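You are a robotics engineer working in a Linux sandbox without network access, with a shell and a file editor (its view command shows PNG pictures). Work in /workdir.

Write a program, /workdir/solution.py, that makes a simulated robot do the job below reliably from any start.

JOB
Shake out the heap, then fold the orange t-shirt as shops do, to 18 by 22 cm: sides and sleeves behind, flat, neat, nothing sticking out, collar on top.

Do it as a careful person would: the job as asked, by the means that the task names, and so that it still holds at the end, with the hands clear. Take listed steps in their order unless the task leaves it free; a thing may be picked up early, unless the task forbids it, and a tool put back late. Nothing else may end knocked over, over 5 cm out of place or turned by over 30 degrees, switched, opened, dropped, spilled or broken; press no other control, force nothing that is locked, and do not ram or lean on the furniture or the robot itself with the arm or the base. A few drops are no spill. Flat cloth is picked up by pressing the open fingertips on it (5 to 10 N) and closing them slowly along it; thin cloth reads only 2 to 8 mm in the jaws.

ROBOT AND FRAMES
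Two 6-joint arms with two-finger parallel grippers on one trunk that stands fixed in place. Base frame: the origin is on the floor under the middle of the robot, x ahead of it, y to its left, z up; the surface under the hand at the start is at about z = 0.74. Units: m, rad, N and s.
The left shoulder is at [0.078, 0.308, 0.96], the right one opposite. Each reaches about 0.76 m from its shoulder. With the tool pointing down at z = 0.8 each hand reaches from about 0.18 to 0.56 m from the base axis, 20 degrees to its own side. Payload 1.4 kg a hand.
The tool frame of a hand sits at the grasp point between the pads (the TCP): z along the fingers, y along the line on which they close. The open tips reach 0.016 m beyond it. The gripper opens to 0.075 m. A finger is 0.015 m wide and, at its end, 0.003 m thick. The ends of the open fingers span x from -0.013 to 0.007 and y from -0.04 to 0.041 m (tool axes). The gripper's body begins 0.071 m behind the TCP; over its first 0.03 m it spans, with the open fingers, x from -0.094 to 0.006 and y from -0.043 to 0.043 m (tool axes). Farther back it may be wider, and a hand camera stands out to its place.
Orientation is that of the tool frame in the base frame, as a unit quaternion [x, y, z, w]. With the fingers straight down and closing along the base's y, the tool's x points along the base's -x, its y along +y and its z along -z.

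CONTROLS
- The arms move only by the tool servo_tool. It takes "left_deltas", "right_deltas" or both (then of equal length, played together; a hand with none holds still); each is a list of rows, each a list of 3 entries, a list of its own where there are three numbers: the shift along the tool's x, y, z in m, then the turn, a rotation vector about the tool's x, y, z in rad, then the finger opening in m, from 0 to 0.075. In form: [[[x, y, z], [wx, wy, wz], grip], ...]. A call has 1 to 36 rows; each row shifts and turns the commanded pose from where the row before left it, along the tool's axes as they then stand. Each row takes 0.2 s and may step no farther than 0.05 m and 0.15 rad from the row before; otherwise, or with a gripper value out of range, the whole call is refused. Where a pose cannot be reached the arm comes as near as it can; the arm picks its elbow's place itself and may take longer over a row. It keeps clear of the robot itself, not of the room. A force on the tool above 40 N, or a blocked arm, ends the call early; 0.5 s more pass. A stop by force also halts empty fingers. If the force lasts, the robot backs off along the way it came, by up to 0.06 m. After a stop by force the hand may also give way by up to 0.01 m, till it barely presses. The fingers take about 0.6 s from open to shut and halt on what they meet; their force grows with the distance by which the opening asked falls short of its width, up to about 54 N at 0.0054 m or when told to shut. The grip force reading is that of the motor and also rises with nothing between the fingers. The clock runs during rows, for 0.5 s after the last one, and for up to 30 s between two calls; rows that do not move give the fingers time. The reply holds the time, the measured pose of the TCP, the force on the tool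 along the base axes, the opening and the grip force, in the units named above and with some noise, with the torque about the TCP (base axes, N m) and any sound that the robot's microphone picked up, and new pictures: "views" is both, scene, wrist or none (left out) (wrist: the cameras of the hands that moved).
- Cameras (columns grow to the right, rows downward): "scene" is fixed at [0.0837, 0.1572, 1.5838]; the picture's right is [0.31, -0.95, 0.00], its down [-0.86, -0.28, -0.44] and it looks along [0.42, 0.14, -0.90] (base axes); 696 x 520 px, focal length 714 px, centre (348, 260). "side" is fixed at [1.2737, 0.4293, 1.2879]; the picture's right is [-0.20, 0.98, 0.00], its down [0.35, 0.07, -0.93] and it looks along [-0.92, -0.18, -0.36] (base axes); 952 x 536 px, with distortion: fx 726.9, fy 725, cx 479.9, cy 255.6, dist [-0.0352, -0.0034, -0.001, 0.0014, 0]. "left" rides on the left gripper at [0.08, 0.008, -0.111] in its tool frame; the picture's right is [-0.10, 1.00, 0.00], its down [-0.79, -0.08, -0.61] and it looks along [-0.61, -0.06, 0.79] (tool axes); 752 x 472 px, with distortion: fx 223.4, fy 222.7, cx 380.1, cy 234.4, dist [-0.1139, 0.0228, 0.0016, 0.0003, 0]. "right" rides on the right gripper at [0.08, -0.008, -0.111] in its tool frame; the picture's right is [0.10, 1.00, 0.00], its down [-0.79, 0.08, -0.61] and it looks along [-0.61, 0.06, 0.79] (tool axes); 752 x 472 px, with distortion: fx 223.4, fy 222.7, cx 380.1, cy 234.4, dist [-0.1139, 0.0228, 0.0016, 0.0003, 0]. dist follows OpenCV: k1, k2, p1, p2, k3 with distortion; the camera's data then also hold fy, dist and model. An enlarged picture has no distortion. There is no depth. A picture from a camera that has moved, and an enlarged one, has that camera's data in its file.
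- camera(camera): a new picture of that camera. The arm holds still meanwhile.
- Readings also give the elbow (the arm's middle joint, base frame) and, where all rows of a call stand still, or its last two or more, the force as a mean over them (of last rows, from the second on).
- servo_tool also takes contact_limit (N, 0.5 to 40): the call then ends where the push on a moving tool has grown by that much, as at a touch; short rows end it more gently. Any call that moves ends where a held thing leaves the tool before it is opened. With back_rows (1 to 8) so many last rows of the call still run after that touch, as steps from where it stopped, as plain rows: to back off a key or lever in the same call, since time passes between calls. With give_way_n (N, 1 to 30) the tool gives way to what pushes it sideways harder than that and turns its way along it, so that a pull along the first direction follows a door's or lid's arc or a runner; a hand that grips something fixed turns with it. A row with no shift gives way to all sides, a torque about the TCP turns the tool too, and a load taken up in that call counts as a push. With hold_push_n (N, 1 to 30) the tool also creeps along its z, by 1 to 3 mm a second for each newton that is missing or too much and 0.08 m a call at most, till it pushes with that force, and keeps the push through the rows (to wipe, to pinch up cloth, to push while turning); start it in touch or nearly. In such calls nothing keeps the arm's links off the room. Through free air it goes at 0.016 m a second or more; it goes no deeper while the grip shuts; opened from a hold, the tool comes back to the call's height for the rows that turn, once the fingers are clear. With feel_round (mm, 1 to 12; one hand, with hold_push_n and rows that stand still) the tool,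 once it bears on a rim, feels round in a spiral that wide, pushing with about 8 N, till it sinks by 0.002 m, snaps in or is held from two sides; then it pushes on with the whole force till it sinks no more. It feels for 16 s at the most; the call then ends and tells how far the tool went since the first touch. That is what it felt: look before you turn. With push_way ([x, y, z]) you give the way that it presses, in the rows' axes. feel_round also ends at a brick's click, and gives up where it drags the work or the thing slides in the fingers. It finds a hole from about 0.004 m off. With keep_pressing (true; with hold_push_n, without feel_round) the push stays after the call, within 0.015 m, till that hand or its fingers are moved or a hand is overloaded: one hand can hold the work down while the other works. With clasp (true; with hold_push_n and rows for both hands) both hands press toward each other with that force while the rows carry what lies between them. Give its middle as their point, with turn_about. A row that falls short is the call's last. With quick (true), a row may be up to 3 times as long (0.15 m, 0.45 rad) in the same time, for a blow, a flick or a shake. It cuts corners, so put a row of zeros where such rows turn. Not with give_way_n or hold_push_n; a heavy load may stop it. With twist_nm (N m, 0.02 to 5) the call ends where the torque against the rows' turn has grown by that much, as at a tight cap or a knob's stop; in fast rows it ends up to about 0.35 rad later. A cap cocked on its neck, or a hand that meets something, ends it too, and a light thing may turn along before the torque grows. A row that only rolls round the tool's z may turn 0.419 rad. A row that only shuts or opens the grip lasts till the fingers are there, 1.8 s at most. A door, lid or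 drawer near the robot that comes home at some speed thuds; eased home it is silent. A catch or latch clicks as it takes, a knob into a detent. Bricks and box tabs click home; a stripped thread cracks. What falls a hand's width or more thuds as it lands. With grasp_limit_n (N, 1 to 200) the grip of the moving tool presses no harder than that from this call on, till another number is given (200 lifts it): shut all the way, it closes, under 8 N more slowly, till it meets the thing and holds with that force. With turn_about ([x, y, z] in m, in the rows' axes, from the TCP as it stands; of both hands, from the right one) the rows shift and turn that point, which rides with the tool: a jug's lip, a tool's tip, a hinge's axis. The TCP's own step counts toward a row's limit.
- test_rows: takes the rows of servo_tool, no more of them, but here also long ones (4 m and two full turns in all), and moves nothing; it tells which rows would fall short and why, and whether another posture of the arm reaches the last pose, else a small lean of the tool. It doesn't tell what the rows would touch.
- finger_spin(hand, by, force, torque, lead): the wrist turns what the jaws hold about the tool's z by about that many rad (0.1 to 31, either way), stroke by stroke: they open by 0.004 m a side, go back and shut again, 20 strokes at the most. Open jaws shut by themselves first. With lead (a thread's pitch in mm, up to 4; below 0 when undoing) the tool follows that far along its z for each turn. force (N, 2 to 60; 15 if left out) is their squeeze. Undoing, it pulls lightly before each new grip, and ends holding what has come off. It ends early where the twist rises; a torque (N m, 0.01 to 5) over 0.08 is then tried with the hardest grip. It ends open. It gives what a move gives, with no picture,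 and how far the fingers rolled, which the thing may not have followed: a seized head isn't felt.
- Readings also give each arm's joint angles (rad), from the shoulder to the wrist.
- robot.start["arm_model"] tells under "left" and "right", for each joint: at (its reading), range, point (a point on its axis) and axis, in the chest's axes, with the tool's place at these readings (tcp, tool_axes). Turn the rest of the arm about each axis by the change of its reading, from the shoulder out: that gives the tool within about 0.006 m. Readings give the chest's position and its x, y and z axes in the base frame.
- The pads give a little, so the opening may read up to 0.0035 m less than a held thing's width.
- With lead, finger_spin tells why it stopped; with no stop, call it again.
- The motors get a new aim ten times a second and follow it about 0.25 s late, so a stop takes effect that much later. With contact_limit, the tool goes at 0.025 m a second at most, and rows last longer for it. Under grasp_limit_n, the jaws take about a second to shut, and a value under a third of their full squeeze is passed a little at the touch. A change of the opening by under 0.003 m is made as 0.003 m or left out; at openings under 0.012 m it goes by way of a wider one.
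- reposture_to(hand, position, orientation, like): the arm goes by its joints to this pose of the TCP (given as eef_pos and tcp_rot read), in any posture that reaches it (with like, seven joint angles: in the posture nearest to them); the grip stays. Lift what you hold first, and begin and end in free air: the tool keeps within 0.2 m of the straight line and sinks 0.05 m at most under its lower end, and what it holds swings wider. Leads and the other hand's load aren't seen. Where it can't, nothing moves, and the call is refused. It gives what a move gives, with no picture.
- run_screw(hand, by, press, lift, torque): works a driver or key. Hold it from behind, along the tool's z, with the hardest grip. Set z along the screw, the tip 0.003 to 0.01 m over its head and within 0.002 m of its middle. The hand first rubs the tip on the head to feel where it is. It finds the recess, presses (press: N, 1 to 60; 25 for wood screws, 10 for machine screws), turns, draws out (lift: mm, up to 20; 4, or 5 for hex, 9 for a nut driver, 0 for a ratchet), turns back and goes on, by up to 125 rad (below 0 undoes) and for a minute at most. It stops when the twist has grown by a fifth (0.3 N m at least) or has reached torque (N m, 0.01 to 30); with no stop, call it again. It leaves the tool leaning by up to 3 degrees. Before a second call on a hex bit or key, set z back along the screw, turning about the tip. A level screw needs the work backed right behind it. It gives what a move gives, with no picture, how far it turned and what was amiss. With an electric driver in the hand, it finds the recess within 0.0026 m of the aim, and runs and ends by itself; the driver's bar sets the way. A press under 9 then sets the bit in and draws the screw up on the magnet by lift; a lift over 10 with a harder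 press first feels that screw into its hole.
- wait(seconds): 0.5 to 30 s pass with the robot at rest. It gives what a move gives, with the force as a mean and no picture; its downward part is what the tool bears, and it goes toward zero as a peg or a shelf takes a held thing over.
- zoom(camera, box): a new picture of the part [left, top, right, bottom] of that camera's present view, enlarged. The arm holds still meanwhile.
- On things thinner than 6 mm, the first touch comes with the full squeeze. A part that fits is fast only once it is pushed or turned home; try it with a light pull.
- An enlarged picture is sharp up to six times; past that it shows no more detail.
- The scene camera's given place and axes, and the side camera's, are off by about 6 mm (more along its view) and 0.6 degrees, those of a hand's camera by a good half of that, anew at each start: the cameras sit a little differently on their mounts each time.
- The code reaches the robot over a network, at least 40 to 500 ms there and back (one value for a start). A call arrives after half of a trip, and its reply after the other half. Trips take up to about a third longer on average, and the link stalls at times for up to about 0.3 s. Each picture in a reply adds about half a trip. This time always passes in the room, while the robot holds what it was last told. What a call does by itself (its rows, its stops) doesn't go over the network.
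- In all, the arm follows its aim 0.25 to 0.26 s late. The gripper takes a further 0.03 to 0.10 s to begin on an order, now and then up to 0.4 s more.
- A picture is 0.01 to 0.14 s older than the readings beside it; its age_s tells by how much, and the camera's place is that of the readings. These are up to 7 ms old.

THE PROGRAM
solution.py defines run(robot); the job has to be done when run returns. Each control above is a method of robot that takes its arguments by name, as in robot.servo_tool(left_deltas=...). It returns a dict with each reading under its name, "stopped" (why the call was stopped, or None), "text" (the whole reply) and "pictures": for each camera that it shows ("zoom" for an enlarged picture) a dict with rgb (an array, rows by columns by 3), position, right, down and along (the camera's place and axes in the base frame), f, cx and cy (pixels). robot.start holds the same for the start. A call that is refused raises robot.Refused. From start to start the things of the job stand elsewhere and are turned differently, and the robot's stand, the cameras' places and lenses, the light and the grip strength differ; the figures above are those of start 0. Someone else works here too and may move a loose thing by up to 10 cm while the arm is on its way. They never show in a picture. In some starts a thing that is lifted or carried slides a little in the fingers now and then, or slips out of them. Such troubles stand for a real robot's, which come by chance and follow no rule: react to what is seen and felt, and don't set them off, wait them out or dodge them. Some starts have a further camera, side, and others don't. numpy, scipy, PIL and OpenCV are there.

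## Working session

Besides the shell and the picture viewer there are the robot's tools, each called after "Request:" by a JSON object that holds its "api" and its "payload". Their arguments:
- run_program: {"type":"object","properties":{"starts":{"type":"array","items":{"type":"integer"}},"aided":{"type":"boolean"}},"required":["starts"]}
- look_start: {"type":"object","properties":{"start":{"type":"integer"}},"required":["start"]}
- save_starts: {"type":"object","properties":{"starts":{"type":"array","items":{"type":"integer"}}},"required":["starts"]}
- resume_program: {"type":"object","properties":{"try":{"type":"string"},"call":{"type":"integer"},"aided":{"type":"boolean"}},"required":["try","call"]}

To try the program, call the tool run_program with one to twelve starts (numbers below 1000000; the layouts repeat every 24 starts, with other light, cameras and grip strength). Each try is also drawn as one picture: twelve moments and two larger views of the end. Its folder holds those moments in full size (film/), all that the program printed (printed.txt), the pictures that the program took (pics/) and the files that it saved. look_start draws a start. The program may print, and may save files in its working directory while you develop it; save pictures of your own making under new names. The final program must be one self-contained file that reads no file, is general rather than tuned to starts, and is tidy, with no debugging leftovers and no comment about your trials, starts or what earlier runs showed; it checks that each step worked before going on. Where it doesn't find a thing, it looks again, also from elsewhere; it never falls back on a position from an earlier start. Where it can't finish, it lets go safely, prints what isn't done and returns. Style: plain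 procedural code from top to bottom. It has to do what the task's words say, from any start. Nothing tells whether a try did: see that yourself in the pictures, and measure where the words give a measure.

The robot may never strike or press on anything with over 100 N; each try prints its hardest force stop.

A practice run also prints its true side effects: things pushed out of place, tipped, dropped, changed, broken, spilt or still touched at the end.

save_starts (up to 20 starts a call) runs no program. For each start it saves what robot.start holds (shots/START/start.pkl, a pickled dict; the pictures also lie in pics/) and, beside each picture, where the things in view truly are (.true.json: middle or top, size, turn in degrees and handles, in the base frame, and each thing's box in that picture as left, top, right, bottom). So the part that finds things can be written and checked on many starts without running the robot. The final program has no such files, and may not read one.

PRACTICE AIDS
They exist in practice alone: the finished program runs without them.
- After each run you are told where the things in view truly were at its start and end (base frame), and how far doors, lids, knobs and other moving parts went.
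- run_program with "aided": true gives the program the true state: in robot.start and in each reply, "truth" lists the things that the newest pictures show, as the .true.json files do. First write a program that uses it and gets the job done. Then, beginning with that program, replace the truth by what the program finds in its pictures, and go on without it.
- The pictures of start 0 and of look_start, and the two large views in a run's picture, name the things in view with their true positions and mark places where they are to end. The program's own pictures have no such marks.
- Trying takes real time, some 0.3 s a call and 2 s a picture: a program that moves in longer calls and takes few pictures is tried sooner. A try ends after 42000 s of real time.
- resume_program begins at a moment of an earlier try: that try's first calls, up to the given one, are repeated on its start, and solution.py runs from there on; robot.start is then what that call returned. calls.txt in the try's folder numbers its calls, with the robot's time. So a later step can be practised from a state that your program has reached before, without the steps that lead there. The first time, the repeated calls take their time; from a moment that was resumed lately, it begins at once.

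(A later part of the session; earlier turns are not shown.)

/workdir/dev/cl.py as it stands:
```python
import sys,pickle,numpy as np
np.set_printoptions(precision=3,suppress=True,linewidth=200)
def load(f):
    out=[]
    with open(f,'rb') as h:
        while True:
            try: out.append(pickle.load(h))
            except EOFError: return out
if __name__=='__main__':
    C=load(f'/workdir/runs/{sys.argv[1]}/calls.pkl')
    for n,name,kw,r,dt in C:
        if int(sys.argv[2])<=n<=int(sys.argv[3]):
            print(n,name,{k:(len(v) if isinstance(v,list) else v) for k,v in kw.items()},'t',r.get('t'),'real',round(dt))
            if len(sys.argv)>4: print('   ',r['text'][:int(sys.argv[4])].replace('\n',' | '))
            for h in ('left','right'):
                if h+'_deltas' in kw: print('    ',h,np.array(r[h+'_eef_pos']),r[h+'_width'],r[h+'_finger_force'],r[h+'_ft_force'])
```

Request:
{"api": "run_program", "payload": {"starts": [36,37,38,39,40,41,42,43,44,45,46,47], "aided": true}}

```text
start 36: the program ran to its end; ended at 174 s after 67 calls; force stops 0; side effects: none; picture: runs/010_start36/film.png
truly, at the start (base frame, m): orange t-shirt middle [0.373, 0.319, 0.772], its own corners (two of the hem, then the upper outer ends) [[0.294, 0.315, 0.741], [0.366, 0.324, 0.741], [0.422, 0.221, 0.741], [0.318, 0.396, 0.741]], the middle of its top edge [0.457, 0.297, 0.745], 21% lying open; red mailer left inner wall middle [0.29, -0.208, 0.741], turned to 0.0 degrees (shut 90.0, open 0.0); red mailer left wall top middle [0.29, -0.243, 0.741], turned to 0.0 degrees (shut 90.0, open 0.0); enamel basin middle [0.593, -0.023, 0.78], turned -75.0 degrees; red mailer left outer wall middle [0.29, -0.279, 0.741], turned to -0.0 degrees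 (shut 90.0, open 0.0); red mailer left front ear middle [0.205, -0.291, 0.741], turned to -0.0 degrees (shut 90.0, open 0.0); red mailer left back ear middle [0.375, -0.291, 0.741], turned to 0.0 degrees (shut 90.0, open 0.0)
truly, at the end (base frame, m): orange t-shirt middle [0.404, 0.059, 0.758], its own corners (two of the hem, then the upper outer ends) [[0.371, 0.203, 0.744], [0.418, 0.254, 0.742], [0.344, 0.028, 0.741], [0.39, -0.05, 0.741]], the middle of its top edge [0.357, -0.126, 0.746], 34% lying open; red mailer left inner wall middle [0.29, -0.208, 0.741], turned to 0.0 degrees (shut 90.0, open 0.0); red mailer left wall top middle [0.29, -0.243, 0.741], turned to 0.0 degrees (shut 90.0, open 0.0); red mailer left outer wall middle [0.29, -0.279, 0.741], turned to -0.0 degrees (shut 90.0, open 0.0); red mailer left back ear middle [0.375, -0.291, 0.741], turned to 0.0 degrees (shut 90.0, open 0.0); enamel basin middle [0.599, -0.021, 0.78], turned -76.0 degrees; red mailer left front ear middle [0.205, -0.291, 0.741], turned to -0.0 degrees (shut 90.0, open 0.0)
truly, parts that move: red mailer left inner wall turns from 90 (shut) to 0 (open) degrees: 0 at the start, 0 to 0 on the way, 0 at the end; red mailer left wall top turns from 90 (shut) to 0 (open) degrees: 0 at the start, 0 to 0 on the way, 0 at the end; red mailer left outer wall turns from 90 (shut) to 0 (open) degrees: -0 at the start, -0 to -0 on the way, -0 at the end; red mailer left front ear turns from 90 (shut) to 0 (open) degrees: -0 at the start, -0 to -0 on the way, -0 at the end; red mailer left back ear turns from 90 (shut) to 0 (open) degrees: 0 at the start, 0 to 0 on the way, 0 at the end; red mailer left lid wing turns from 90 (shut) to 0 (open) degrees: 0 at the start, 0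 to 0 on the way, 0 at the end; red mailer back wall turns from 90 (shut) to 0 (open) degrees: -0 at the start, -0 to -0 on the way, -0 at the end; red mailer front wall turns from 90 (shut) to 0 (open) degrees: 0 at the start, 0 to 0 on the way, -0 at the end

start 37: the program ran to its end; ended at 255 s after 100 calls; force stops 0; side effects: none; picture: runs/010_start37/film.png
truly, at the start (base frame, m): orange t-shirt middle [0.473, 0.269, 0.772], its own corners (two of the hem, then the upper outer ends) [[0.394, 0.265, 0.741], [0.466, 0.273, 0.741], [0.522, 0.171, 0.741], [0.418, 0.346, 0.741]], the middle of its top edge [0.557, 0.247, 0.745], 21% lying open; red mailer left inner wall middle [0.39, -0.258, 0.741], turned to 0.0 degrees (shut 90.0, open 0.0); red mailer left wall top middle [0.39, -0.293, 0.741], turned to 0.0 degrees (shut 90.0, open 0.0); red mailer left front ear middle [0.305, -0.341, 0.741], turned to -0.0 degrees (shut 90.0, open 0.0); red mailer left outer wall middle [0.39, -0.329, 0.741], turned to -0.0 degrees (shut 90.0, open 0.0)
truly, at the end (base frame, m): orange t-shirt middle [0.398, 0.264, 0.75], its own corners (two of the hem, then the upper outer ends) [[0.502, 0.123, 0.771], [0.237, 0.096, 0.753], [0.254, 0.362, 0.746], [0.532, 0.292, 0.741]], the middle of its top edge [0.453, 0.389, 0.742], 68% lying open; red mailer left inner wall middle [0.39, -0.258, 0.741], turned to 0.0 degrees (shut 90.0, open 0.0); red mailer left wall top middle [0.39, -0.293, 0.741], turned to 0.0 degrees (shut 90.0, open 0.0); red mailer left outer wall middle [0.39, -0.329, 0.741], turned to -0.0 degrees (shut 90.0, open 0.0); red mailer left front ear middle [0.305, -0.341, 0.741], turned to -0.0 degrees (shut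 90.0, open 0.0)
truly, parts that move: red mailer left inner wall turns from 90 (shut) to 0 (open) degrees: 0 at the start, 0 to 0 on the way, 0 at the end; red mailer left wall top turns from 90 (shut) to 0 (open) degrees: 0 at the start, 0 to 0 on the way, 0 at the end; red mailer left front ear turns from 90 (shut) to 0 (open) degrees: -0 at the start, -0 to -0 on the way, -0 at the end; red mailer left outer wall turns from 90 (shut) to 0 (open) degrees: -0 at the start, -0 to -0 on the way, -0 at the end; red mailer left back ear turns from 90 (shut) to 0 (open) degrees: 0 at the start, 0 to 0 on the way, 0 at the end; red mailer front wall turns from 90 (shut) to 0 (open) degrees: 0 at the start, 0 to 0 on the way, 0 at the end; red mailer left lid wing turns from 90 (shut) to 0 (open) degrees: 0 at the start, 0 to 0 on the way, 0 at the end; red mailer back wall turns from 90 (shut) to 0 (open) degrees: -0 at the start, -0 to -0 on the way, -0 at the end

start 38: the simulator could not run this start; take another

start 39: the program ran to its end; ended at 220 s after 80 calls; force stops 0; side effects: none; picture: runs/010_start39/film.png
truly, at the start (base frame, m): orange t-shirt middle [0.373, 0.319, 0.772], its own corners (two of the hem, then the upper outer ends) [[0.294, 0.315, 0.741], [0.366, 0.324, 0.741], [0.422, 0.221, 0.741], [0.318, 0.396, 0.741]], the middle of its top edge [0.457, 0.297, 0.745], 21% lying open; red mailer left inner wall middle [0.29, -0.208, 0.741], turned to 0.0 degrees (shut 90.0, open 0.0); red mailer left wall top middle [0.29, -0.243, 0.741], turned to 0.0 degrees (shut 90.0, open 0.0); enamel basin middle [0.587, -0.022, 0.78], turned -90.0 degrees; red mailer left outer wall middle [0.29, -0.279, 0.741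], turned to -0.0 degrees (shut 90.0, open 0.0); red mailer left front ear middle [0.205, -0.291, 0.741], turned to -0.0 degrees (shut 90.0, open 0.0); red mailer left back ear middle [0.375, -0.291, 0.741], turned to 0.0 degrees (shut 90.0, open 0.0); red mailer left lid wing middle [0.461, -0.299, 0.741], turned to 0.0 degrees (shut 90.0, open 0.0)
truly, at the end (base frame, m): orange t-shirt middle [0.384, 0.105, 0.749], its own corners (two of the hem, then the upper outer ends) [[0.214, 0.234, 0.742], [0.246, -0.073, 0.743], [0.398, -0.11, 0.749], [0.408, 0.356, 0.75]], the middle of its top edge [0.356, 0.118, 0.746], 57% lying open; red mailer left inner wall middle [0.29, -0.208, 0.741], turned to 0.0 degrees (shut 90.0, open 0.0); red mailer left wall top middle [0.29, -0.243, 0.741], turned to 0.0 degrees (shut 90.0, open 0.0); red mailer left outer wall middle [0.29, -0.279, 0.741], turned to -0.0 degrees (shut 90.0, open 0.0); red mailer left back ear middle [0.375, -0.291, 0.741], turned to 0.0 degrees (shut 90.0, open 0.0); red mailer left front ear middle [0.205, -0.291, 0.741], turned to -0.0 degrees (shut 90.0, open 0.0); enamel basin middle [0.589, -0.021, 0.78], turned -90.0 degrees
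truly, parts that move: red mailer left inner wall turns from 90 (shut) to 0 (open) degrees: 0 at the start, 0 to 0 on the way, 0 at the end; red mailer left wall top turns from 90 (shut) to 0 (open) degrees: 0 at the start, 0 to 0 on the way, 0 at the end; red mailer left outer wall turns from 90 (shut) to 0 (open) degrees: -0 at the start, -0 to -0 on the way, -0 at the end; red mailer left front ear turns from 90 (shut) to 0 (open) degrees: -0 at the start, -0 to -0 on the way, -0 at the end; red mailer left back ear turns from 90 (shut) to 0 (open) degrees: 0 at the start, 0 to 0 on the way, 0 at the end; red mailer left lid wing turns from 90 (shut) to 0 (open) degrees: 0 at the start, 0 to 0 on the way, 0 at the end; red mailer back wall turns from 90 (shut) to 0 (open) degrees: -0 at the start, -0 to -0 on the way, -0 at the end; red mailer front wall turns from 90 (shut) to 0 (open) degrees: 0 at the start, 0 to 0 on the way, -0 at the end

start 40: the program ran to its end; ended at 185 s after 71 calls; force stops 0; side effects: none; picture: runs/010_start40/film.png
truly, at the start (base frame, m): orange t-shirt middle [0.473, 0.269, 0.772], its own corners (two of the hem, then the upper outer ends) [[0.394, 0.265, 0.741], [0.466, 0.273, 0.741], [0.522, 0.171, 0.741], [0.418, 0.346, 0.741]], the middle of its top edge [0.557, 0.247, 0.745], 21% lying open; red mailer left inner wall middle [0.39, -0.258, 0.741], turned to 0.0 degrees (shut 90.0, open 0.0); red mailer left wall top middle [0.39, -0.293, 0.741], turned to 0.0 degrees (shut 90.0, open 0.0); red mailer left front ear middle [0.305, -0.341, 0.741], turned to -0.0 degrees (shut 90.0, open 0.0); red mailer left outer wall middle [0.39, -0.329, 0.741], turned to -0.0 degrees (shut 90.0,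 open 0.0)
truly, at the end (base frame, m): orange t-shirt middle [0.41, 0.06, 0.756], its own corners (two of the hem, then the upper outer ends) [[0.389, 0.281, 0.753], [0.375, 0.208, 0.742], [0.377, -0.059, 0.741], [0.333, 0.018, 0.741]], the middle of its top edge [0.431, -0.138, 0.743], 37% lying open; red mailer left inner wall middle [0.39, -0.258, 0.741], turned to 0.0 degrees (shut 90.0, open 0.0); red mailer left wall top middle [0.39, -0.293, 0.741], turned to 0.0 degrees (shut 90.0, open 0.0); red mailer left outer wall middle [0.39, -0.329, 0.741], turned to -0.0 degrees (shut 90.0, open 0.0); red mailer left front ear middle [0.305, -0.341, 0.741], turned to -0.0 degrees (shut 90.0, open 0.0)
truly, parts that move: red mailer left inner wall turns from 90 (shut) to 0 (open) degrees: 0 at the start, 0 to 0 on the way, 0 at the end; red mailer left wall top turns from 90 (shut) to 0 (open) degrees: 0 at the start, 0 to 0 on the way, 0 at the end; red mailer left front ear turns from 90 (shut) to 0 (open) degrees: -0 at the start, -0 to -0 on the way, -0 at the end; red mailer left outer wall turns from 90 (shut) to 0 (open) degrees: -0 at the start, -0 to -0 on the way, -0 at the end; red mailer left back ear turns from 90 (shut) to 0 (open) degrees: 0 at the start, 0 to 0 on the way, 0 at the end; red mailer front wall turns from 90 (shut) to 0 (open) degrees: 0 at the start, 0 to 0 on the way, 0 at the end; red mailer left lid wing turns from 90 (shut) to 0 (open) degrees: 0 at the start, 0 to 0 on the way, 0 at the end; red mailer back wall turns from 90 (shut) to 0 (open) degrees: -0 at the start, -0 to -0 on the way, -0 at the end

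start 41: the program ran to its end; ended at 244 s after 89 calls; force stops 0; side effects: none; picture: runs/010_start41/film.png
truly, at the start (base frame, m): orange t-shirt middle [0.373, 0.319, 0.772], its own corners (two of the hem, then the upper outer ends) [[0.294, 0.315, 0.741], [0.366, 0.324, 0.741], [0.422, 0.221, 0.741], [0.318, 0.396, 0.741]], the middle of its top edge [0.457, 0.297, 0.745], 21% lying open; red mailer left inner wall middle [0.29, -0.208, 0.741], turned to 0.0 degrees (shut 90.0, open 0.0); red mailer left wall top middle [0.29, -0.243, 0.741], turned to 0.0 degrees (shut 90.0, open 0.0); red mailer left outer wall middle [0.29, -0.279, 0.741], turned to -0.0 degrees (shut 90.0, open 0.0); red mailer left front ear middle [0.205, -0.291, 0.741], turned to -0.0 degrees (shut 90.0, open 0.0); red mailer left back ear middle [0.375, -0.291, 0.741], turned to 0.0 degrees (shut 90.0, open 0.0); enamel basin middle [0.618, -0.012, 0.78], turned -84.0 degrees; red mailer left lid wing middle [0.461, -0.299, 0.741], turned to 0.0 degrees (shut 90.0, open 0.0)
truly, at the end (base frame, m): orange t-shirt middle [0.359, 0.343, 0.754], its own corners (two of the hem, then the upper outer ends) [[0.456, 0.234, 0.753], [0.276, 0.22, 0.753], [0.419, 0.373, 0.762], [0.338, 0.399, 0.758]], the middle of its top edge [0.346, 0.236, 0.747], 30% lying open; red mailer left inner wall middle [0.29, -0.208, 0.741], turned to 0.0 degrees (shut 90.0, open 0.0); red mailer left wall top middle [0.29, -0.243, 0.741], turned to 0.0 degrees (shut 90.0, open 0.0); red mailer left outer wall middle [0.29, -0.279, 0.741], turned to -0.0 degrees (shut 90.0, open 0.0); red mailer left back ear middle [0.375, -0.291, 0.741], turned to 0.0 degrees (shut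 90.0, open 0.0); red mailer left front ear middle [0.205, -0.291, 0.741], turned to -0.0 degrees (shut 90.0, open 0.0); red mailer left lid wing middle [0.461, -0.299, 0.741], turned to 0.0 degrees (shut 90.0, open 0.0); enamel basin middle [0.618, -0.012, 0.78], turned -84.0 degrees
truly, parts that move: red mailer left inner wall turns from 90 (shut) to 0 (open) degrees: 0 at the start, 0 to 0 on the way, 0 at the end; red mailer left wall top turns from 90 (shut) to 0 (open) degrees: 0 at the start, 0 to 0 on the way, 0 at the end; red mailer left outer wall turns from 90 (shut) to 0 (open) degrees: -0 at the start, -0 to -0 on the way, -0 at the end; red mailer left front ear turns from 90 (shut) to 0 (open) degrees: -0 at the start, -0 to -0 on the way, -0 at the end; red mailer left back ear turns from 90 (shut) to 0 (open) degrees: 0 at the start, 0 to 0 on the way, 0 at the end; red mailer left lid wing turns from 90 (shut) to 0 (open) degrees: 0 at the start, 0 to 0 on the way, 0 at the end; red mailer back wall turns from 90 (shut) to 0 (open) degrees: -0 at the start, -0 to -0 on the way, -0 at the end; red mailer front wall turns from 90 (shut) to 0 (open) degrees: 0 at the start, 0 to 0 on the way, 0 at the end

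start 42: the program ran to its end; ended at 219 s after 83 calls; force stops 3, the hardest at 40 N; side effects: none; picture: runs/010_start42/film.png
truly, at the start (base frame, m): orange t-shirt middle [0.373, 0.319, 0.772], its own corners (two of the hem, then the upper outer ends) [[0.294, 0.315, 0.741], [0.366, 0.324, 0.741], [0.422, 0.221, 0.741], [0.318, 0.396, 0.741]], the middle of its top edge [0.457, 0.297, 0.745], 21% lying open; red mailer left inner wall middle [0.29, -0.208, 0.741], turned to 0.0 degrees (shut 90.0, open 0.0); red mailer left wall top middle [0.29, -0.243, 0.741], turned to 0.0 degrees (shut 90.0, open 0.0); red mailer left outer wall middle [0.29, -0.279, 0.741], turned to -0.0 degrees (shut 90.0, open 0.0); red mailer left front ear middle [0.205, -0.291, 0.741], turned to -0.0 degrees (shut 90.0, open 0.0); red mailer left back ear middle [0.375, -0.291, 0.741], turned to 0.0 degrees (shut 90.0, open 0.0); enamel basin middle [0.631, 0.022, 0.78], turned -88.0 degrees
truly, at the end (base frame, m): orange t-shirt middle [0.392, 0.033, 0.75], its own corners (two of the hem, then the upper outer ends) [[0.367, 0.079, 0.742], [0.432, 0.278, 0.743], [0.24, 0.18, 0.742], [0.489, -0.193, 0.749]], the middle of its top edge [0.291, -0.072, 0.742], 58% lying open; red mailer left inner wall middle [0.29, -0.208, 0.741], turned to 0.0 degrees (shut 90.0, open 0.0); red mailer left wall top middle [0.29, -0.243, 0.741], turned to 0.0 degrees (shut 90.0, open 0.0); red mailer left outer wall middle [0.29, -0.279, 0.741], turned to -0.0 degrees (shut 90.0, open 0.0); red mailer left back ear middle [0.375, -0.291, 0.741], turned to 0.0 degrees (shut 90.0, open 0.0); red mailer left front ear middle [0.205, -0.291, 0.741], turned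 to -0.0 degrees (shut 90.0, open 0.0); red mailer left lid wing middle [0.461, -0.299, 0.741], turned to 0.0 degrees (shut 90.0, open 0.0)
truly, parts that move: red mailer left inner wall turns from 90 (shut) to 0 (open) degrees: 0 at the start, 0 to 0 on the way, 0 at the end; red mailer left wall top turns from 90 (shut) to 0 (open) degrees: 0 at the start, 0 to 0 on the way, 0 at the end; red mailer left outer wall turns from 90 (shut) to 0 (open) degrees: -0 at the start, -0 to -0 on the way, -0 at the end; red mailer left front ear turns from 90 (shut) to 0 (open) degrees: -0 at the start, -0 to -0 on the way, -0 at the end; red mailer left back ear turns from 90 (shut) to 0 (open) degrees: 0 at the start, 0 to 0 on the way, 0 at the end; red mailer left lid wing turns from 90 (shut) to 0 (open) degrees: 0 at the start, 0 to 0 on the way, 0 at the end; red mailer back wall turns from 90 (shut) to 0 (open) degrees: -0 at the start, -0 to -0 on the way, -0 at the end; red mailer front wall turns from 90 (shut) to 0 (open) degrees: 0 at the start, 0 to 0 on the way, -0 at the end

start 43: the program ran to its end; ended at 190 s after 81 calls; force stops 0; side effects: none; picture: runs/010_start43/film.png
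truly, at the start (base frame, m): orange t-shirt middle [0.373, 0.319, 0.772], its own corners (two of the hem, then the upper outer ends) [[0.294, 0.315, 0.741], [0.366, 0.324, 0.741], [0.422, 0.221, 0.741], [0.318, 0.396, 0.741]], the middle of its top edge [0.457, 0.297, 0.745], 21% lying open; red mailer left back ear middle [0.375, -0.291, 0.741], turned to 0.0 degrees (shut 90.0, open 0.0); red mailer left lid wing middle [0.461, -0.299, 0.741], turned to 0.0 degrees (shut 90.0, open 0.0); red mailer back wall middle [0.377, -0.4, 0.741], turned to -0.0 degrees (shut 90.0, open 0.0); red mailer left outer wall middle [0.29, -0.279, 0.741], turned to -0.0 degrees (shut 90.0, open 0.0); red mailer lid middle [0.461, -0.4, 0.741], turned to -0.0 degrees (shut 90.0, open 0.0); red mailer left wall top middle [0.29, -0.243, 0.741], turned to 0.0 degrees (shut 90.0, open 0.0); red mailer left inner wall middle [0.29, -0.208, 0.741], turned to 0.0 degrees (shut 90.0, open 0.0); red mailer middle [0.29, -0.4, 0.741], turned -90.0 degrees; red mailer tuck flap middle [0.543, -0.4, 0.741], turned to -0.0 degrees (shut 90.0, open 0.0); red mailer left front ear middle [0.205, -0.291, 0.741], turned to -0.0 degrees (shut 90.0, open 0.0); red mailer right back ear middle [0.375, -0.509, 0.741], turned to 0.0 degrees (shut 90.0, open 0.0); red mailer right lid wing middle [0.461, -0.501, 0.741], turned to 0.0 degrees (shut 90.0, open 0.0); red mailer front wall middle [0.204, -0.4, 0.741], turned to 0.0 degrees (shut 90.0, open 0.0); red mailer right outer wall middle [0.29, -0.521, 0.741], turned to -0.0 degrees (shut 90.0, open 0.0); leaflet middle [0.679, -0.43, 0.873], turned -90.0 degrees
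truly, at the end (base frame, m): orange t-shirt middle [0.422, 0.49, 0.748], its own corners (two of the hem, then the upper outer ends) [[0.451, 0.248, 0.75], [0.236, 0.341, 0.749], [0.274, 0.642, 0.749], [0.497, 0.556, 0.741]], the middle of its top edge [0.525, 0.649, 0.751], 65% lying open; red mailer left inner wall middle [0.29, -0.208, 0.741], turned to 0.0 degrees (shut 90.0, open 0.0); red mailer left wall top middle [0.29, -0.243, 0.741], turned to 0.0 degrees (shut 90.0, open 0.0); red mailer left outer wall middle [0.29, -0.279, 0.741], turned to -0.0 degrees (shut 90.0, open 0.0); red mailer left back ear middle [0.375, -0.291, 0.741], turned to 0.0 degrees (shut 90.0, open 0.0); red mailer left front ear middle [0.205, -0.291, 0.741], turned to -0.0 degrees (shut 90.0, open 0.0); enamel basin middle [0.594, -0.006, 0.78], turned -78.0 degrees; red mailer left lid wing middle [0.461, -0.299, 0.741], turned to 0.0 degrees (shut 90.0, open 0.0)
truly, parts that move: red mailer left back ear turns from 90 (shut) to 0 (open) degrees: 0 at the start, 0 to 0 on the way, 0 at the end; red mailer left lid wing turns from 90 (shut) to 0 (open) degrees: 0 at the start, 0 to 0 on the way, 0 at the end; red mailer back wall turns from 90 (shut) to 0 (open) degrees: -0 at the start, -0 to -0 on the way, -0 at the end; red mailer left outer wall turns from 90 (shut) to 0 (open) degrees: -0 at the start, -0 to -0 on the way, -0 at the end; red mailer lid turns from 90 (shut) to 0 (open) degrees: -0 at the start, -0 to -0 on the way, -0 at the end; red mailer left wall top turns from 90 (shut) to 0 (open) degrees: 0 at the start, 0 to 0 on the way, 0 at the end; red mailer left inner wall turns from 90 (shut) to 0 (open) degrees: 0 at the start, 0 to 0 on the way, 0 at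 the end; red mailer tuck flap turns from 90 (shut) to 0 (open) degrees: -0 at the start, -0 to -0 on the way, -0 at the end

start 44: the simulator could not run this start; take another

start 45: the simulator could not run this start; take another

start 46: the program ran to its end; ended at 196 s after 66 calls; force stops 0; side effects: none; picture: runs/010_start46/film.png
truly, at the start (base frame, m): orange t-shirt middle [0.373, 0.269, 0.772], its own corners (two of the hem, then the upper outer ends) [[0.294, 0.265, 0.741], [0.366, 0.274, 0.741], [0.422, 0.171, 0.741], [0.318, 0.346, 0.741]], the middle of its top edge [0.457, 0.247, 0.745], 21% lying open; red mailer left inner wall middle [0.29, -0.258, 0.741], turned to 0.0 degrees (shut 90.0, open 0.0); red mailer left wall top middle [0.29, -0.293, 0.741], turned to 0.0 degrees (shut 90.0, open 0.0); enamel basin middle [0.602, -0.046, 0.78], turned -76.0 degrees; red mailer left outer wall middle [0.29, -0.329, 0.741], turned to -0.0 degrees (shut 90.0, open 0.0); red mailer left front ear middle [0.205, -0.341, 0.741], turned to -0.0 degrees (shut 90.0, open 0.0); red mailer left back ear middle [0.375, -0.341, 0.741], turned to 0.0 degrees (shut 90.0, open 0.0)
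truly, at the end (base frame, m): orange t-shirt middle [0.392, 0.37, 0.749], its own corners (two of the hem, then the upper outer ends) [[0.316, 0.359, 0.773], [0.56, 0.22, 0.766], [0.268, 0.195, 0.751], [0.417, 0.508, 0.741]], the middle of its top edge [0.415, 0.376, 0.746], 42% lying open; red mailer left inner wall middle [0.29, -0.258, 0.741], turned to 0.0 degrees (shut 90.0, open 0.0); red mailer left wall top middle [0.29, -0.293, 0.741], turned to 0.0 degrees (shut 90.0, open 0.0); red mailer left outer wall middle [0.29, -0.329, 0.741], turned to -0.0 degrees (shut 90.0, open 0.0); enamel basin middle [0.602, -0.046, 0.78], turned -76.0 degrees; red mailer left front ear middle [0.205, -0.341, 0.741], turned to -0.0 degrees (shut 90.0, open 0.0); red mailer left lid wing middle [0.461, -0.349, 0.741], turned to 0.0 degrees (shut 90.0, open 0.0)
truly, parts that move: red mailer left inner wall turns from 90 (shut) to 0 (open) degrees: 0 at the start, 0 to 0 on the way, 0 at the end; red mailer left wall top turns from 90 (shut) to 0 (open) degrees: 0 at the start, 0 to 0 on the way, 0 at the end; red mailer left outer wall turns from 90 (shut) to 0 (open) degrees: -0 at the start, -0 to -0 on the way, -0 at the end; red mailer left front ear turns from 90 (shut) to 0 (open) degrees: -0 at the start, -0 to -0 on the way, -0 at the end; red mailer left back ear turns from 90 (shut) to 0 (open) degrees: 0 at the start, 0 to 0 on the way, 0 at the end; red mailer left lid wing turns from 90 (shut) to 0 (open) degrees: 0 at the start, 0 to 0 on the way, 0 at the end; red mailer back wall turns from 90 (shut) to 0 (open) degrees: -0 at the start, -0 to -0 on the way, -0 at the end; red mailer front wall turns from 90 (shut) to 0 (open) degrees: 0 at the start, 0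 to 0 on the way, 0 at the end

start 47: the program ran to its end; ended at 217 s after 81 calls; force stops 0; side effects: none; picture: runs/010_start47/film.png
truly, at the start (base frame, m): orange t-shirt middle [0.367, 0.351, 0.772], its own corners (two of the hem, then the upper outer ends) [[0.446, 0.355, 0.741], [0.374, 0.346, 0.741], [0.318, 0.449, 0.741], [0.422, 0.274, 0.741]], the middle of its top edge [0.283, 0.373, 0.745], 20% lying open; red mailer back wall middle [0.377, -0.35, 0.741], turned to -0.0 degrees (shut 90.0, open 0.0); red mailer left back ear middle [0.375, -0.241, 0.741], turned to 0.0 degrees (shut 90.0, open 0.0); red mailer lid middle [0.461, -0.35, 0.741], turned to -0.0 degrees (shut 90.0, open 0.0); red mailer left lid wing middle [0.461, -0.249, 0.741], turned to 0.0 degrees (shut 90.0, open 0.0); red mailer middle [0.29, -0.35, 0.741], turned -90.0 degrees; red mailer left outer wall middle [0.29, -0.229, 0.741], turned to -0.0 degrees (shut 90.0, open 0.0); red mailer tuck flap middle [0.543, -0.35, 0.741], turned to -0.0 degrees (shut 90.0, open 0.0); red mailer left wall top middle [0.29, -0.193, 0.741], turned to 0.0 degrees (shut 90.0, open 0.0); red mailer right back ear middle [0.375, -0.459, 0.741], turned to 0.0 degrees (shut 90.0, open 0.0); red mailer right lid wing middle [0.461, -0.451, 0.741], turned to 0.0 degrees (shut 90.0, open 0.0); red mailer left inner wall middle [0.29, -0.158, 0.741], turned to 0.0 degrees (shut 90.0, open 0.0); red mailer front wall middle [0.204, -0.35, 0.741], turned to 0.0 degrees (shut 90.0, open 0.0); red mailer right outer wall middle [0.29, -0.471, 0.741], turned to -0.0 degrees (shut 90.0, open 0.0); red mailer left front ear middle [0.205, -0.241, 0.741], turned to -0.0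 degrees (shut 90.0, open 0.0); red mailer right wall top middle [0.29, -0.507, 0.741], turned to 0.0 degrees (shut 90.0, open 0.0)
truly, at the end (base frame, m): orange t-shirt middle [0.367, 0.334, 0.755], its own corners (two of the hem, then the upper outer ends) [[0.456, 0.29, 0.742], [0.296, 0.204, 0.75], [0.401, 0.361, 0.753], [0.351, 0.295, 0.744]], the middle of its top edge [0.368, 0.266, 0.779], 28% lying open; red mailer left inner wall middle [0.29, -0.158, 0.741], turned to 0.0 degrees (shut 90.0, open 0.0); red mailer left wall top middle [0.29, -0.193, 0.741], turned to 0.0 degrees (shut 90.0, open 0.0); red mailer left outer wall middle [0.29, -0.229, 0.741], turned to -0.0 degrees (shut 90.0, open 0.0); red mailer left back ear middle [0.375, -0.241, 0.741], turned to 0.0 degrees (shut 90.0, open 0.0); red mailer left front ear middle [0.205, -0.241, 0.741], turned to -0.0 degrees (shut 90.0, open 0.0); red mailer left lid wing middle [0.461, -0.249, 0.741], turned to 0.0 degrees (shut 90.0, open 0.0); red mailer middle [0.29, -0.35, 0.741], turned -90.0 degrees; red mailer back wall middle [0.377, -0.35, 0.741], turned to -0.0 degrees (shut 90.0, open 0.0); enamel basin middle [0.598, 0.039, 0.78], turned -81.0 degrees; red mailer front wall middle [0.204, -0.35, 0.741], turned to -0.0 degrees (shut 90.0, open 0.0); red mailer lid middle [0.461, -0.35, 0.741], turned to 0.0 degrees (shut 90.0, open 0.0)
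truly, parts that move: red mailer back wall turns from 90 (shut) to 0 (open) degrees: -0 at the start, -0 to -0 on the way, -0 at the end; red mailer left back ear turns from 90 (shut) to 0 (open) degrees: 0 at the start, 0 to 0 on the way, 0 at the end; red mailer lid turns from 90 (shut) to 0 (open) degrees: -0 at the start, -0 to -0 on the way, 0 at the end; red mailer left lid wing turns from 90 (shut) to 0 (open) degrees: 0 at the start, 0 to 0 on the way, 0 at the end; red mailer left outer wall turns from 90 (shut) to 0 (open) degrees: -0 at the start, -0 to -0 on the way, -0 at the end; red mailer tuck flap turns from 90 (shut) to 0 (open) degrees: -0 at the start, -0 to -0 on the way, 0 at the end; red mailer left wall top turns from 90 (shut) to 0 (open) degrees: 0 at the start, 0 to 0 on the way, 0 at the end; red mailer right back ear turns from 90 (shut) to 0 (open) degrees: 0 at the start, 0 to 0 on the way, -0 at the end
```

```bash
cd /workdir/runs; ls -d 010*; for r in 010_start*; do echo "== $r"; grep -E "SETBACK|STOPPED|SHORT|\] pair [-0-9]|\] side [-0-9]|END|lay look" $r/log.txt 2>/dev/null | cut -c1-150; done
```

```text
010_start36
010_start37
010_start38
010_start39
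010_start40
010_start41
010_start42
010_start43
010_start44
010_start45
010_start46
010_start47
== 010_start36
[11 t28.1] SHORT right hand out of reach, approached as far as the arm can: row 2 (row 2: the arm would meet the robot's body; short by 0.016 m and 0.
[11 t29.3] SETBACK a hand fell short of its aim
[36 t95.5] pair 1 4 0.4496 [ 0.368  0.202  0.743  0.383  0.23   0.781  0.344 -0.056  0.746  0.338 -0.036  0.741  0.441 -0.155  0.845]
[37 t97.5] SETBACK neck hold
[64 t167.1] pair 1 4 0.4325 [ 0.372  0.199  0.742  0.421  0.25   0.806  0.348  0.024  0.742  0.39  -0.057  0.741  0.429 -0.161  0.85 ]
[65 t169.1] SETBACK neck hold
== 010_start37
[11 t27.8] SHORT right hand out of reach, approached as far as the arm can: row 1 (row 1: the arm would meet the robot's body; short by 0.014 m and 0.
[11 t28.8] SETBACK a hand fell short of its aim
[39 t94.5] pair 0 2 0.5087 [ 0.431  0.314  0.853  0.311  0.099  0.747  0.441 -0.192  0.831  0.239  0.19   0.741  0.295 -0.061  0.744]
[48 t121.1] pair 3 2 0.4656 [ 0.227  0.231  0.748  0.216 -0.069  0.745  0.431 -0.18   0.826  0.413  0.28   0.85   0.395  0.056  0.749]
[50 t125.8] SETBACK the hands can't reach the cloth
[76 t197.3] pair 3 2 0.4474 [ 0.219  0.225  0.742  0.233 -0.082  0.743  0.446 -0.16   0.828  0.429  0.294  0.841  0.395  0.071  0.755]
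[84 t215.6] side 3 0 0.2902
[93 t241.2] side 2 1 0.2857
[97 t248.3] SHORT right hand out of reach, approached as far as the arm can: row 1 (row 1: the arm can't take that pose from this posture; short by 0.
[98 t251.9] SETBACK a hand fell short of its aim
== 010_start38
== 010_start39
[11 t29.5] SHORT right hand out of reach, approached as far as the arm can: row 1 (row 1: the arm would meet the robot's body; short by 0.007 m and 0.
[11 t30.6] SETBACK a hand fell short of its aim
[36 t96.4] pair 0 2 0.5089 [ 0.436  0.31   0.836  0.387  0.105  0.742  0.434 -0.189  0.834  0.236  0.194  0.741  0.298 -0.052  0.742]
[46 t121.7] pair 3 2 0.494 [ 0.236  0.229  0.742  0.239 -0.058  0.744  0.436 -0.181  0.824  0.419  0.292  0.837  0.392  0.057  0.773]
[48 t127.1] SETBACK the hands can't reach the cloth
[76 t208.5] pair 3 2 0.505 [ 0.239  0.233  0.742  0.221 -0.073  0.743  0.426 -0.187  0.831  0.427  0.313  0.843  0.371  0.063  0.789]
[78 t213.7] SETBACK the hands can't reach the cloth
== 010_start40
[11 t29.2] SHORT right hand out of reach, approached as far as the arm can: row 1 (row 1: the arm would meet the robot's body; short by 0.009 m and 0.
[11 t30.3] SETBACK a hand fell short of its aim
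[40 t102.3] pair 0 4 0.4575 [ 0.441  0.247  0.834  0.324  0.134  0.749  0.427 -0.15   0.749  0.35   0.016  0.741  0.434 -0.17   0.836]
[41 t104.5] SETBACK neck hold
[68 t177.8] pair 0 4 0.4549 [ 0.388  0.265  0.829  0.376  0.203  0.742  0.379 -0.07   0.741  0.335  0.004  0.741  0.429 -0.179  0.848]
[69 t179.8] SETBACK neck hold
== 010_start41
[11 t31.1] SHORT right hand out of reach, approached as far as the arm can: row 1 (row 1: the arm would meet the robot's body; short by 0.008 m and 0.
[14 t37.0] SETBACK a hand fell short of its aim
[42 t116.3] pair 2 3 0.4906 [ 0.227 -0.094  0.746  0.227  0.216  0.742  0.426  0.298  0.855  0.431 -0.171  0.839  0.448  0.064  0.767]
[52 t140.5] side 2 1 0.3418
[57 t156.7] lay look [0, 78] open 0.67 area 0.1031 top 0.777 [0.473 0.217 0.742 0.226 0.254 0.75  0.397 0.547 0.758 0.55  0.494 0.749 0.356 0.626 0.74
[89 t242.9] END [0.217 0.228] 0.916 0.788
== 010_start42
[26 t68.4] pair 1 3 0.5076 [ 0.414  0.118  0.741  0.435  0.315  0.84   0.291  0.177  0.741  0.424 -0.186  0.84   0.329 -0.068  0.742]
[29 t73.2] STOPPED stopped in row 3 (left hand): the force on the tool passed its limit at 40 N (the readings are from after the stop); the commanded 
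[29 t74.9] SETBACK stopped in row 3 (left hand): the force on the tool passed its limit at 40 N (the readings are from after the stop); the commanded 
[47 t129.9] pair 1 3 0.4757 [ 0.38   0.104  0.742  0.436  0.289  0.836  0.276  0.15   0.741  0.43  -0.178  0.85   0.326 -0.089  0.742]
[50 t134.5] STOPPED stopped in row 3 (left hand): the force on the tool passed its limit at 40 N (the readings are from after the stop); the commanded
[50 t136.3] SETBACK stopped in row 3 (left hand): the force on the tool passed its limit at 40 N (the readings are from after the stop); the commanded
[78 t206.8] pair 1 3 0.487 [ 0.368  0.094  0.742  0.433  0.295  0.837  0.228  0.182  0.747  0.446 -0.173  0.842  0.303 -0.062  0.742]
[81 t213.1] STOPPED stopped in row 3 (left hand): the force on the tool passed its limit at 40 N (the readings are from after the stop); the commanded
[81 t214.8] SETBACK stopped in row 3 (left hand): the force on the tool passed its limit at 40 N (the readings are from after the stop); the commanded
== 010_start43
[26 t64.4] pair 1 3 0.5144 [ 0.411  0.108  0.742  0.429  0.317  0.842  0.244  0.18   0.741  0.418 -0.194  0.845  0.315 -0.069  0.742]
[38 t90.7] pair 2 3 0.5309 [ 0.268 -0.072  0.741  0.247  0.219  0.748  0.432  0.285  0.833  0.417 -0.199  0.847  0.418  0.038  0.778]
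[50 t107.5] side 2 1 0.3939
[55 t119.3] lay look [0, 28, 87] open 0.78 area 0.12 top 0.778 [0.531 0.239 0.742 0.224 0.249 0.75  0.166 0.519 0.741 0.389 0.528 0.741 0.379 0.623 0.
[79 t187.2] SETBACK the hands can't reach the cloth
== 010_start44
== 010_start45
== 010_start46
[25 t82.2] pair 2 3 0.4957 [ 0.225 -0.081  0.742  0.245  0.228  0.742  0.432  0.3    0.843  0.433 -0.176  0.841  0.405  0.052  0.758]
[35 t102.5] side 2 1 0.3419
[40 t116.4] lay look [0, 82, 86] open 0.68 area 0.1045 top 0.773 [0.523 0.225 0.742 0.218 0.218 0.742 0.132 0.522 0.748 0.478 0.451 0.741 0.349 0.417 
[64 t191.4] SETBACK the hands can't reach the cloth
== 010_start47
[26 t74.2] pair 1 3 0.448 [ 0.45   0.18   0.777  0.426  0.283  0.833  0.254  0.088  0.741  0.46  -0.11   0.791  0.37  -0.137  0.742]
[33 t90.1] pair 2 3 0.3829 [ 0.241 -0.05   0.742  0.2    0.197  0.745  0.422  0.232  0.841  0.467 -0.112  0.779  0.382 -0.011  0.833]
[43 t114.2] side 2 1 0.341
[48 t128.7] lay look [0, 93] open 0.59 area 0.0822 top 0.781 [0.467 0.283 0.742 0.278 0.226 0.742 0.387 0.515 0.768 0.512 0.542 0.741 0.36  0.605 0.74
[81 t216.3] END [0.234 0.21 ] 0.8562 0.796
```

```bash
cd /workdir/runs; ls -la --time-style=full-iso 010_start38 010_start44 010_start45 010_start41 | cut -c24-; for r in 010_start*; do echo $r $(stat -c %y $r/start.pkl 2>/dev/null | cut -c12-19) $(stat -c %y $r/calls.pkl 2>/dev/null| cut -c12-19) $(tail -1 $r/log.txt 2>/dev/null | cut -c1-16); done; cut -c1-210 010_start41/log.txt | grep -v stretch
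```

```text
nt    4096 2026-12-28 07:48:51.916263770 +0000 .
nt    4096 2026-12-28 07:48:35.924263186 +0000 ..
nt    4096 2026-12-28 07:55:05.160930842 +0000 .link
nt   16353 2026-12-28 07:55:05.152277412 +0000 calls.pkl
nt     444 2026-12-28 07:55:05.152277412 +0000 log.txt
nt    4096 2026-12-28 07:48:50.195599961 +0000 pics
nt       0 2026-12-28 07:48:21.009693771 +0000 printed.txt
nt   48548 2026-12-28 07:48:20.470577903 +0000 solution.py
nt 4753024 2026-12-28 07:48:21.314057923 +0000 start.pkl
nt 2640499 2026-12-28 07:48:51.917450699 +0000 table.pkl
nt  734000 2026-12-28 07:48:51.915981079 +0000 views.pkl



nt    4096 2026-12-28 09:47:08.820523157 +0000 .
nt    4096 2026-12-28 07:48:35.924263186 +0000 ..
nt  300944 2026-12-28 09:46:33.200521855 +0000 calls.pkl
nt    1914 1970-01-01 00:00:00.000000000 +0000 calls.txt
nt    4096 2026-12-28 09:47:08.808523156 +0000 film
nt 1397267 1970-01-01 00:00:00.000000000 +0000 film.png
nt    5721 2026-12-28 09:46:33.364521861 +0000 log.txt
nt    4096 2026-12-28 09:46:33.167940886 +0000 pics
nt       0 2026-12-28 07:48:29.904262966 +0000 printed.txt
nt   48548 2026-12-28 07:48:29.359740563 +0000 solution.py
nt 4753453 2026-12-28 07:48:30.186785494 +0000 start.pkl
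nt 2640499 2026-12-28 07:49:07.139435612 +0000 table.pkl
nt 5160478 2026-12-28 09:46:33.360521861 +0000 views.pkl



nt    4096 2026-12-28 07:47:11.483923695 +0000 .
nt    4096 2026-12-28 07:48:35.924263186 +0000 ..
nt    4096 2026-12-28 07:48:21.512262659 +0000 .link
nt   13782 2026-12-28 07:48:21.509734401 +0000 calls.pkl
nt     409 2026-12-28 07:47:11.564260103 +0000 log.txt
nt    4096 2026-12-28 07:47:09.891842690 +0000 pics
nt       0 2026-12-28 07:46:32.907245325 +0000 printed.txt
nt   48548 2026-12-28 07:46:32.286517142 +0000 solution.py
nt 4754897 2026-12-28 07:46:33.216258701 +0000 start.pkl
nt 2640499 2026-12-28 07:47:11.485198765 +0000 table.pkl
nt  749927 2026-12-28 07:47:11.483923695 +0000 views.pkl



nt    4096 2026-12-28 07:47:14.829813566 +0000 .
nt    4096 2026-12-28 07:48:35.924263186 +0000 ..
nt    4096 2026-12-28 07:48:19.088676256 +0000 .link
nt   13939 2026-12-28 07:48:19.085131426 +0000 calls.pkl
nt     409 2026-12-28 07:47:14.996260228 +0000 log.txt
nt    4096 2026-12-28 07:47:13.090186659 +0000 pics
nt       0 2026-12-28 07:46:39.704937549 +0000 printed.txt
nt   48548 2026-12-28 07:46:39.137818243 +0000 solution.py
nt 4753097 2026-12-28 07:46:40.008258949 +0000 start.pkl
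nt 2640499 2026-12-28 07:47:14.831160546 +0000 table.pkl
nt  695970 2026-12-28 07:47:14.829813566 +0000 views.pkl
010_start36 07:48:36 09:19:38 [67 t174.0] setb
010_start37 07:48:28 09:57:44 [100 t255.0] set
010_start38 07:48:21 07:55:05 [4 t11.5] heap [
010_start39 07:46:37 09:40:02 [80 t219.2] setb
010_start40 07:48:33 09:20:14 [71 t184.9] setb
010_start41 07:48:30 09:46:33 [89 t242.9] END
010_start42 07:46:40 09:40:55 [83 t219.2] setb
010_start43 07:48:28 09:19:47 [81 t190.3] setb
010_start44 07:46:33 07:48:21 [2 t5.3] place [
010_start45 07:46:40 07:48:19 [2 t5.4] place [
010_start46 07:46:37 09:22:09 [66 t195.5] setb
010_start47 07:46:29 09:46:04 [81 t216.3] END
[0 t0] {'flatten': 'relay', 'lay': 2, 'half': 1, 'bite': 0.032, 'overhang': -0.003}
[2 t5.6] survey [514, 400, 419, 530, 471, 495, 321] {'left': array([-0.331, -0.095], dtype=float32), 'right': array([-0.337, -0.086], dtype=float32), 'scene': array([-0.348, -0.056], dtype=float32)}
[2 t5.6] place [0.37  0.225] 92.0 [-0.082 -0.1   -0.14  -0.181 -0.128 -0.151 -0.108 -0.065 -0.006 -0.022  0.006  0.001  0.003]
[4 t13.1] heap [0.376 0.313] 0.0091
[9 t27.0] heap look [0, 96, 87] open 0.26 area 0.0384 top 0.824 [0.257 0.222 0.746 0.285 0.298 0.758 0.382 0.226 0.757 0.253 0.166 0.741 0.423 0.269 0.742]
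[10 t31.1]   pinch right [0.246 0.158] moved [-6.4 -0.8] agreed 51.0 shift [-0.168  2.004 -8.118]
[11 t31.1] SHORT right hand out of reach, approached as far as the arm can: row 1 (row 1: the arm would meet the robot's body; short by 0.008 m and 0.017 rad)
[12 t33.9]   closed right bite 0.036 -0.004 head -187 tilt 0.2 off 0 lag [ 1.881 -0.1   46.142] 0.2 w 0.0 39.0
[14 t37.0] SETBACK a hand fell short of its aim
[16 t41.3] setback look [0, 81, 88] open 0.26 area 0.0384 top 0.824 [0.257 0.222 0.746 0.285 0.298 0.758 0.382 0.226 0.757 0.253 0.166 0.741 0.423 0.269 0.742]
[19 t47.7]   pinch left [0.364 0.394] moved [22.4 -0.4] agreed 75.0 shift [ 2.993 -3.298 -1.777]
[21 t55.4]   closed left bite 0.045 -0.004 head -14 tilt 0.04 off 0 lag [-4.324 -0.288 20.875] 14.5 w 0.0068 16.5
[26 t69.4] heap look [0, 81, 90] open 0.32 area 0.0471 top 0.803 [0.313 0.127 0.782 0.318 0.205 0.775 0.426 0.155 0.768 0.255 0.086 0.741 0.333 0.152 0.746]
[27 t74.4]   pinch right [0.253 0.067] moved [0.4 0.4] agreed 87.0 shift [ 3.74  -4.033 -7.929]
[29 t82.1]   closed right bite 0.036 -0.004 head 3 tilt 0.12 off 0 lag [ 1.378  0.898 15.502] 6.0 w 0.003 5.4
[33 t95.6] tail2 look [0, 78] open 0.35 area 0.0526 top 0.848 [ 0.264  0.105  0.772  0.284  0.236  0.742  0.286  0.232  0.76   0.314 -0.19   0.837  0.359  0.002  0.768]
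[34 t100.4]   pinch left [0.285 0.229] moved [-1.2  6.4] agreed 58.0 shift [ 5.112 -8.814 -2.745]
[36 t103.9]   closed left bite 0.036 -0.004 head 9 tilt 0.04 off 0 lag [ 4.544 -4.682 12.601] 10.9 w 0.003 51.1
[42 t116.3]    holds left [0.454 0.245 0.005 0.47  0.253]
[42 t116.3]    holds right [0.246 0.459 0.477 0.02  0.26 ]
[42 t116.3] pair 2 3 0.4906 [ 0.227 -0.094  0.746  0.227  0.216  0.742  0.426  0.298  0.855  0.431 -0.171  0.839  0.448  0.064  0.767]
[44 t122.1]   pinch right [0.23  0.211] moved [-19.2   3.2] agreed 12.0 shift [ 2.949  0.678 -6.394]
[46 t130.8]   closed right bite 0.032 -0.004 head 90 tilt 0.28 off 36 lag [ 5.071  4.047 23.354] 7.8 w 0.0034 18.7
[52 t140.5]    holds left [0.492 0.301 0.007 0.456 0.239]
[52 t140.5]    holds right [0.289 0.032 0.334 0.471 0.404]
[52 t140.5] side 2 1 0.3418
[55 t151.8]   over [('left', array([0.41 , 0.548, 0.772]), array([-8.218, -8.027,  0.967]), 0.0023)]
[57 t156.7] lay look [0, 78] open 0.67 area 0.1031 top 0.777 [0.473 0.217 0.742 0.226 0.254 0.75  0.397 0.547 0.758 0.55  0.494 0.749 0.356 0.626 0.742]
[58 t160.7]   pinch left [0.3   0.634] moved [2.4 2. ] agreed 68.0 shift [ 4.086  2.217 -5.143]
[60 t168.5]   closed left bite 0.03 0.012 head -268 tilt 0.04 off 0 lag [ 2.256  3.054 13.544] 4.5 w 0.0038 7.5
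[65 t176.2] width 0.4348
[69 t186.0]   over [('right', array([0.306, 0.202, 0.773]), array([-0.111,  0.992,  0.43 ]), 0.003)]
[71 t191.2] near look [0, 83, 76] open 0.74 area 0.1145 top 0.772 [0.524 0.23  0.742 0.276 0.206 0.754 0.392 0.502 0.752 0.547 0.578 0.748 0.288 0.616 0.742]
[71 t191.2]   profile [0.    0.435] [-0.087 -0.103 -0.115 -0.117 -0.121 -0.122 -0.124  0.155  0.155  0.147  0.137  0.129  0.188  0.195]
[72 t195.2]   pinch left [0.56  0.576] moved [-2.4 -1.6] agreed 63.0 shift [ 5.023 -3.537 -0.859]
[74 t203.0]   closed left bite 0.032 -0.003 head -265 tilt 0.6 off 0 lag [ 6.889  2.015 23.449] 6.3 w 0.003 22.6
[75 t206.8]   over [('left', array([0.311, 0.557, 0.773]), array([1.012, 2.022, 3.853]), 0.003)]
[77 t212.4] farsleeve look [0, 100] open 0.53 area 0.0815 top 0.771 [0.444 0.222 0.747 0.275 0.213 0.754 0.404 0.507 0.748 0.298 0.556 0.758 0.302 0.622 0.742]
[77 t212.4]   profile [-0.     0.431] [-0.082 -0.086 -0.093 -0.089 -0.087 -0.084 -0.081  0.112  0.109  0.106  0.104  0.1    0.1    0.1  ]
[78 t216.3]   pinch left [0.469 0.218] moved [-0.8  4.8] agreed 66.0 shift [ 8.449 -5.992 -0.64 ]
[80 t219.9]   closed left bite 0.032 -0.003 head -265 tilt 0.04 off 0 lag [ 4.157  0.593 15.993] 6.7 w 0.0038 51.2
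[81 t222.0]   over [('left', array([0.455, 0.242, 0.772]), array([-4.221, -2.2  ,  3.173]), 0.0038)]
[83 t227.7] farhem look [0, 103] open 0.54 area 0.0826 top 0.771 [0.452 0.222 0.752 0.278 0.21  0.754 0.406 0.505 0.748 0.298 0.541 0.759 0.303 0.62  0.742]
[83 t227.7]   profile [-0.003  0.43 ] [-0.079 -0.084 -0.09  -0.088 -0.085 -0.083 -0.08   0.116  0.114  0.112  0.11   0.105  0.102  0.099]
[83 t227.7] strip [0.378 0.202] 0.4344
[86 t234.2]   closed left bite 0.032 0.008 head 7 tilt 0.04 off 0 lag [ 2.499 -1.406 15.363] 6.9 w 0.0023 51.0
[87 t238.0]   over [('left', array([0.371, 0.246, 0.789]), array([-1.218,  0.114,  4.529]), 0.0023)]
[89 t242.9] end look [0, 92, 80] open 0.3 area 0.0453 top 0.788 [0.456 0.234 0.753 0.276 0.22  0.753 0.419 0.373 0.762 0.338 0.399 0.758 0.346 0.236 0.747]
[89 t242.9] END [0.217 0.228] 0.916 0.788
```

```bash
cd /workdir/dev; python snaps.py a.png 4 0.75 '010_start4[17]' '(lay|near|farsleeve|farhem|end).look|relay|half' 0.1 0.72 0.05 0.75
```

```text
(no output)
```

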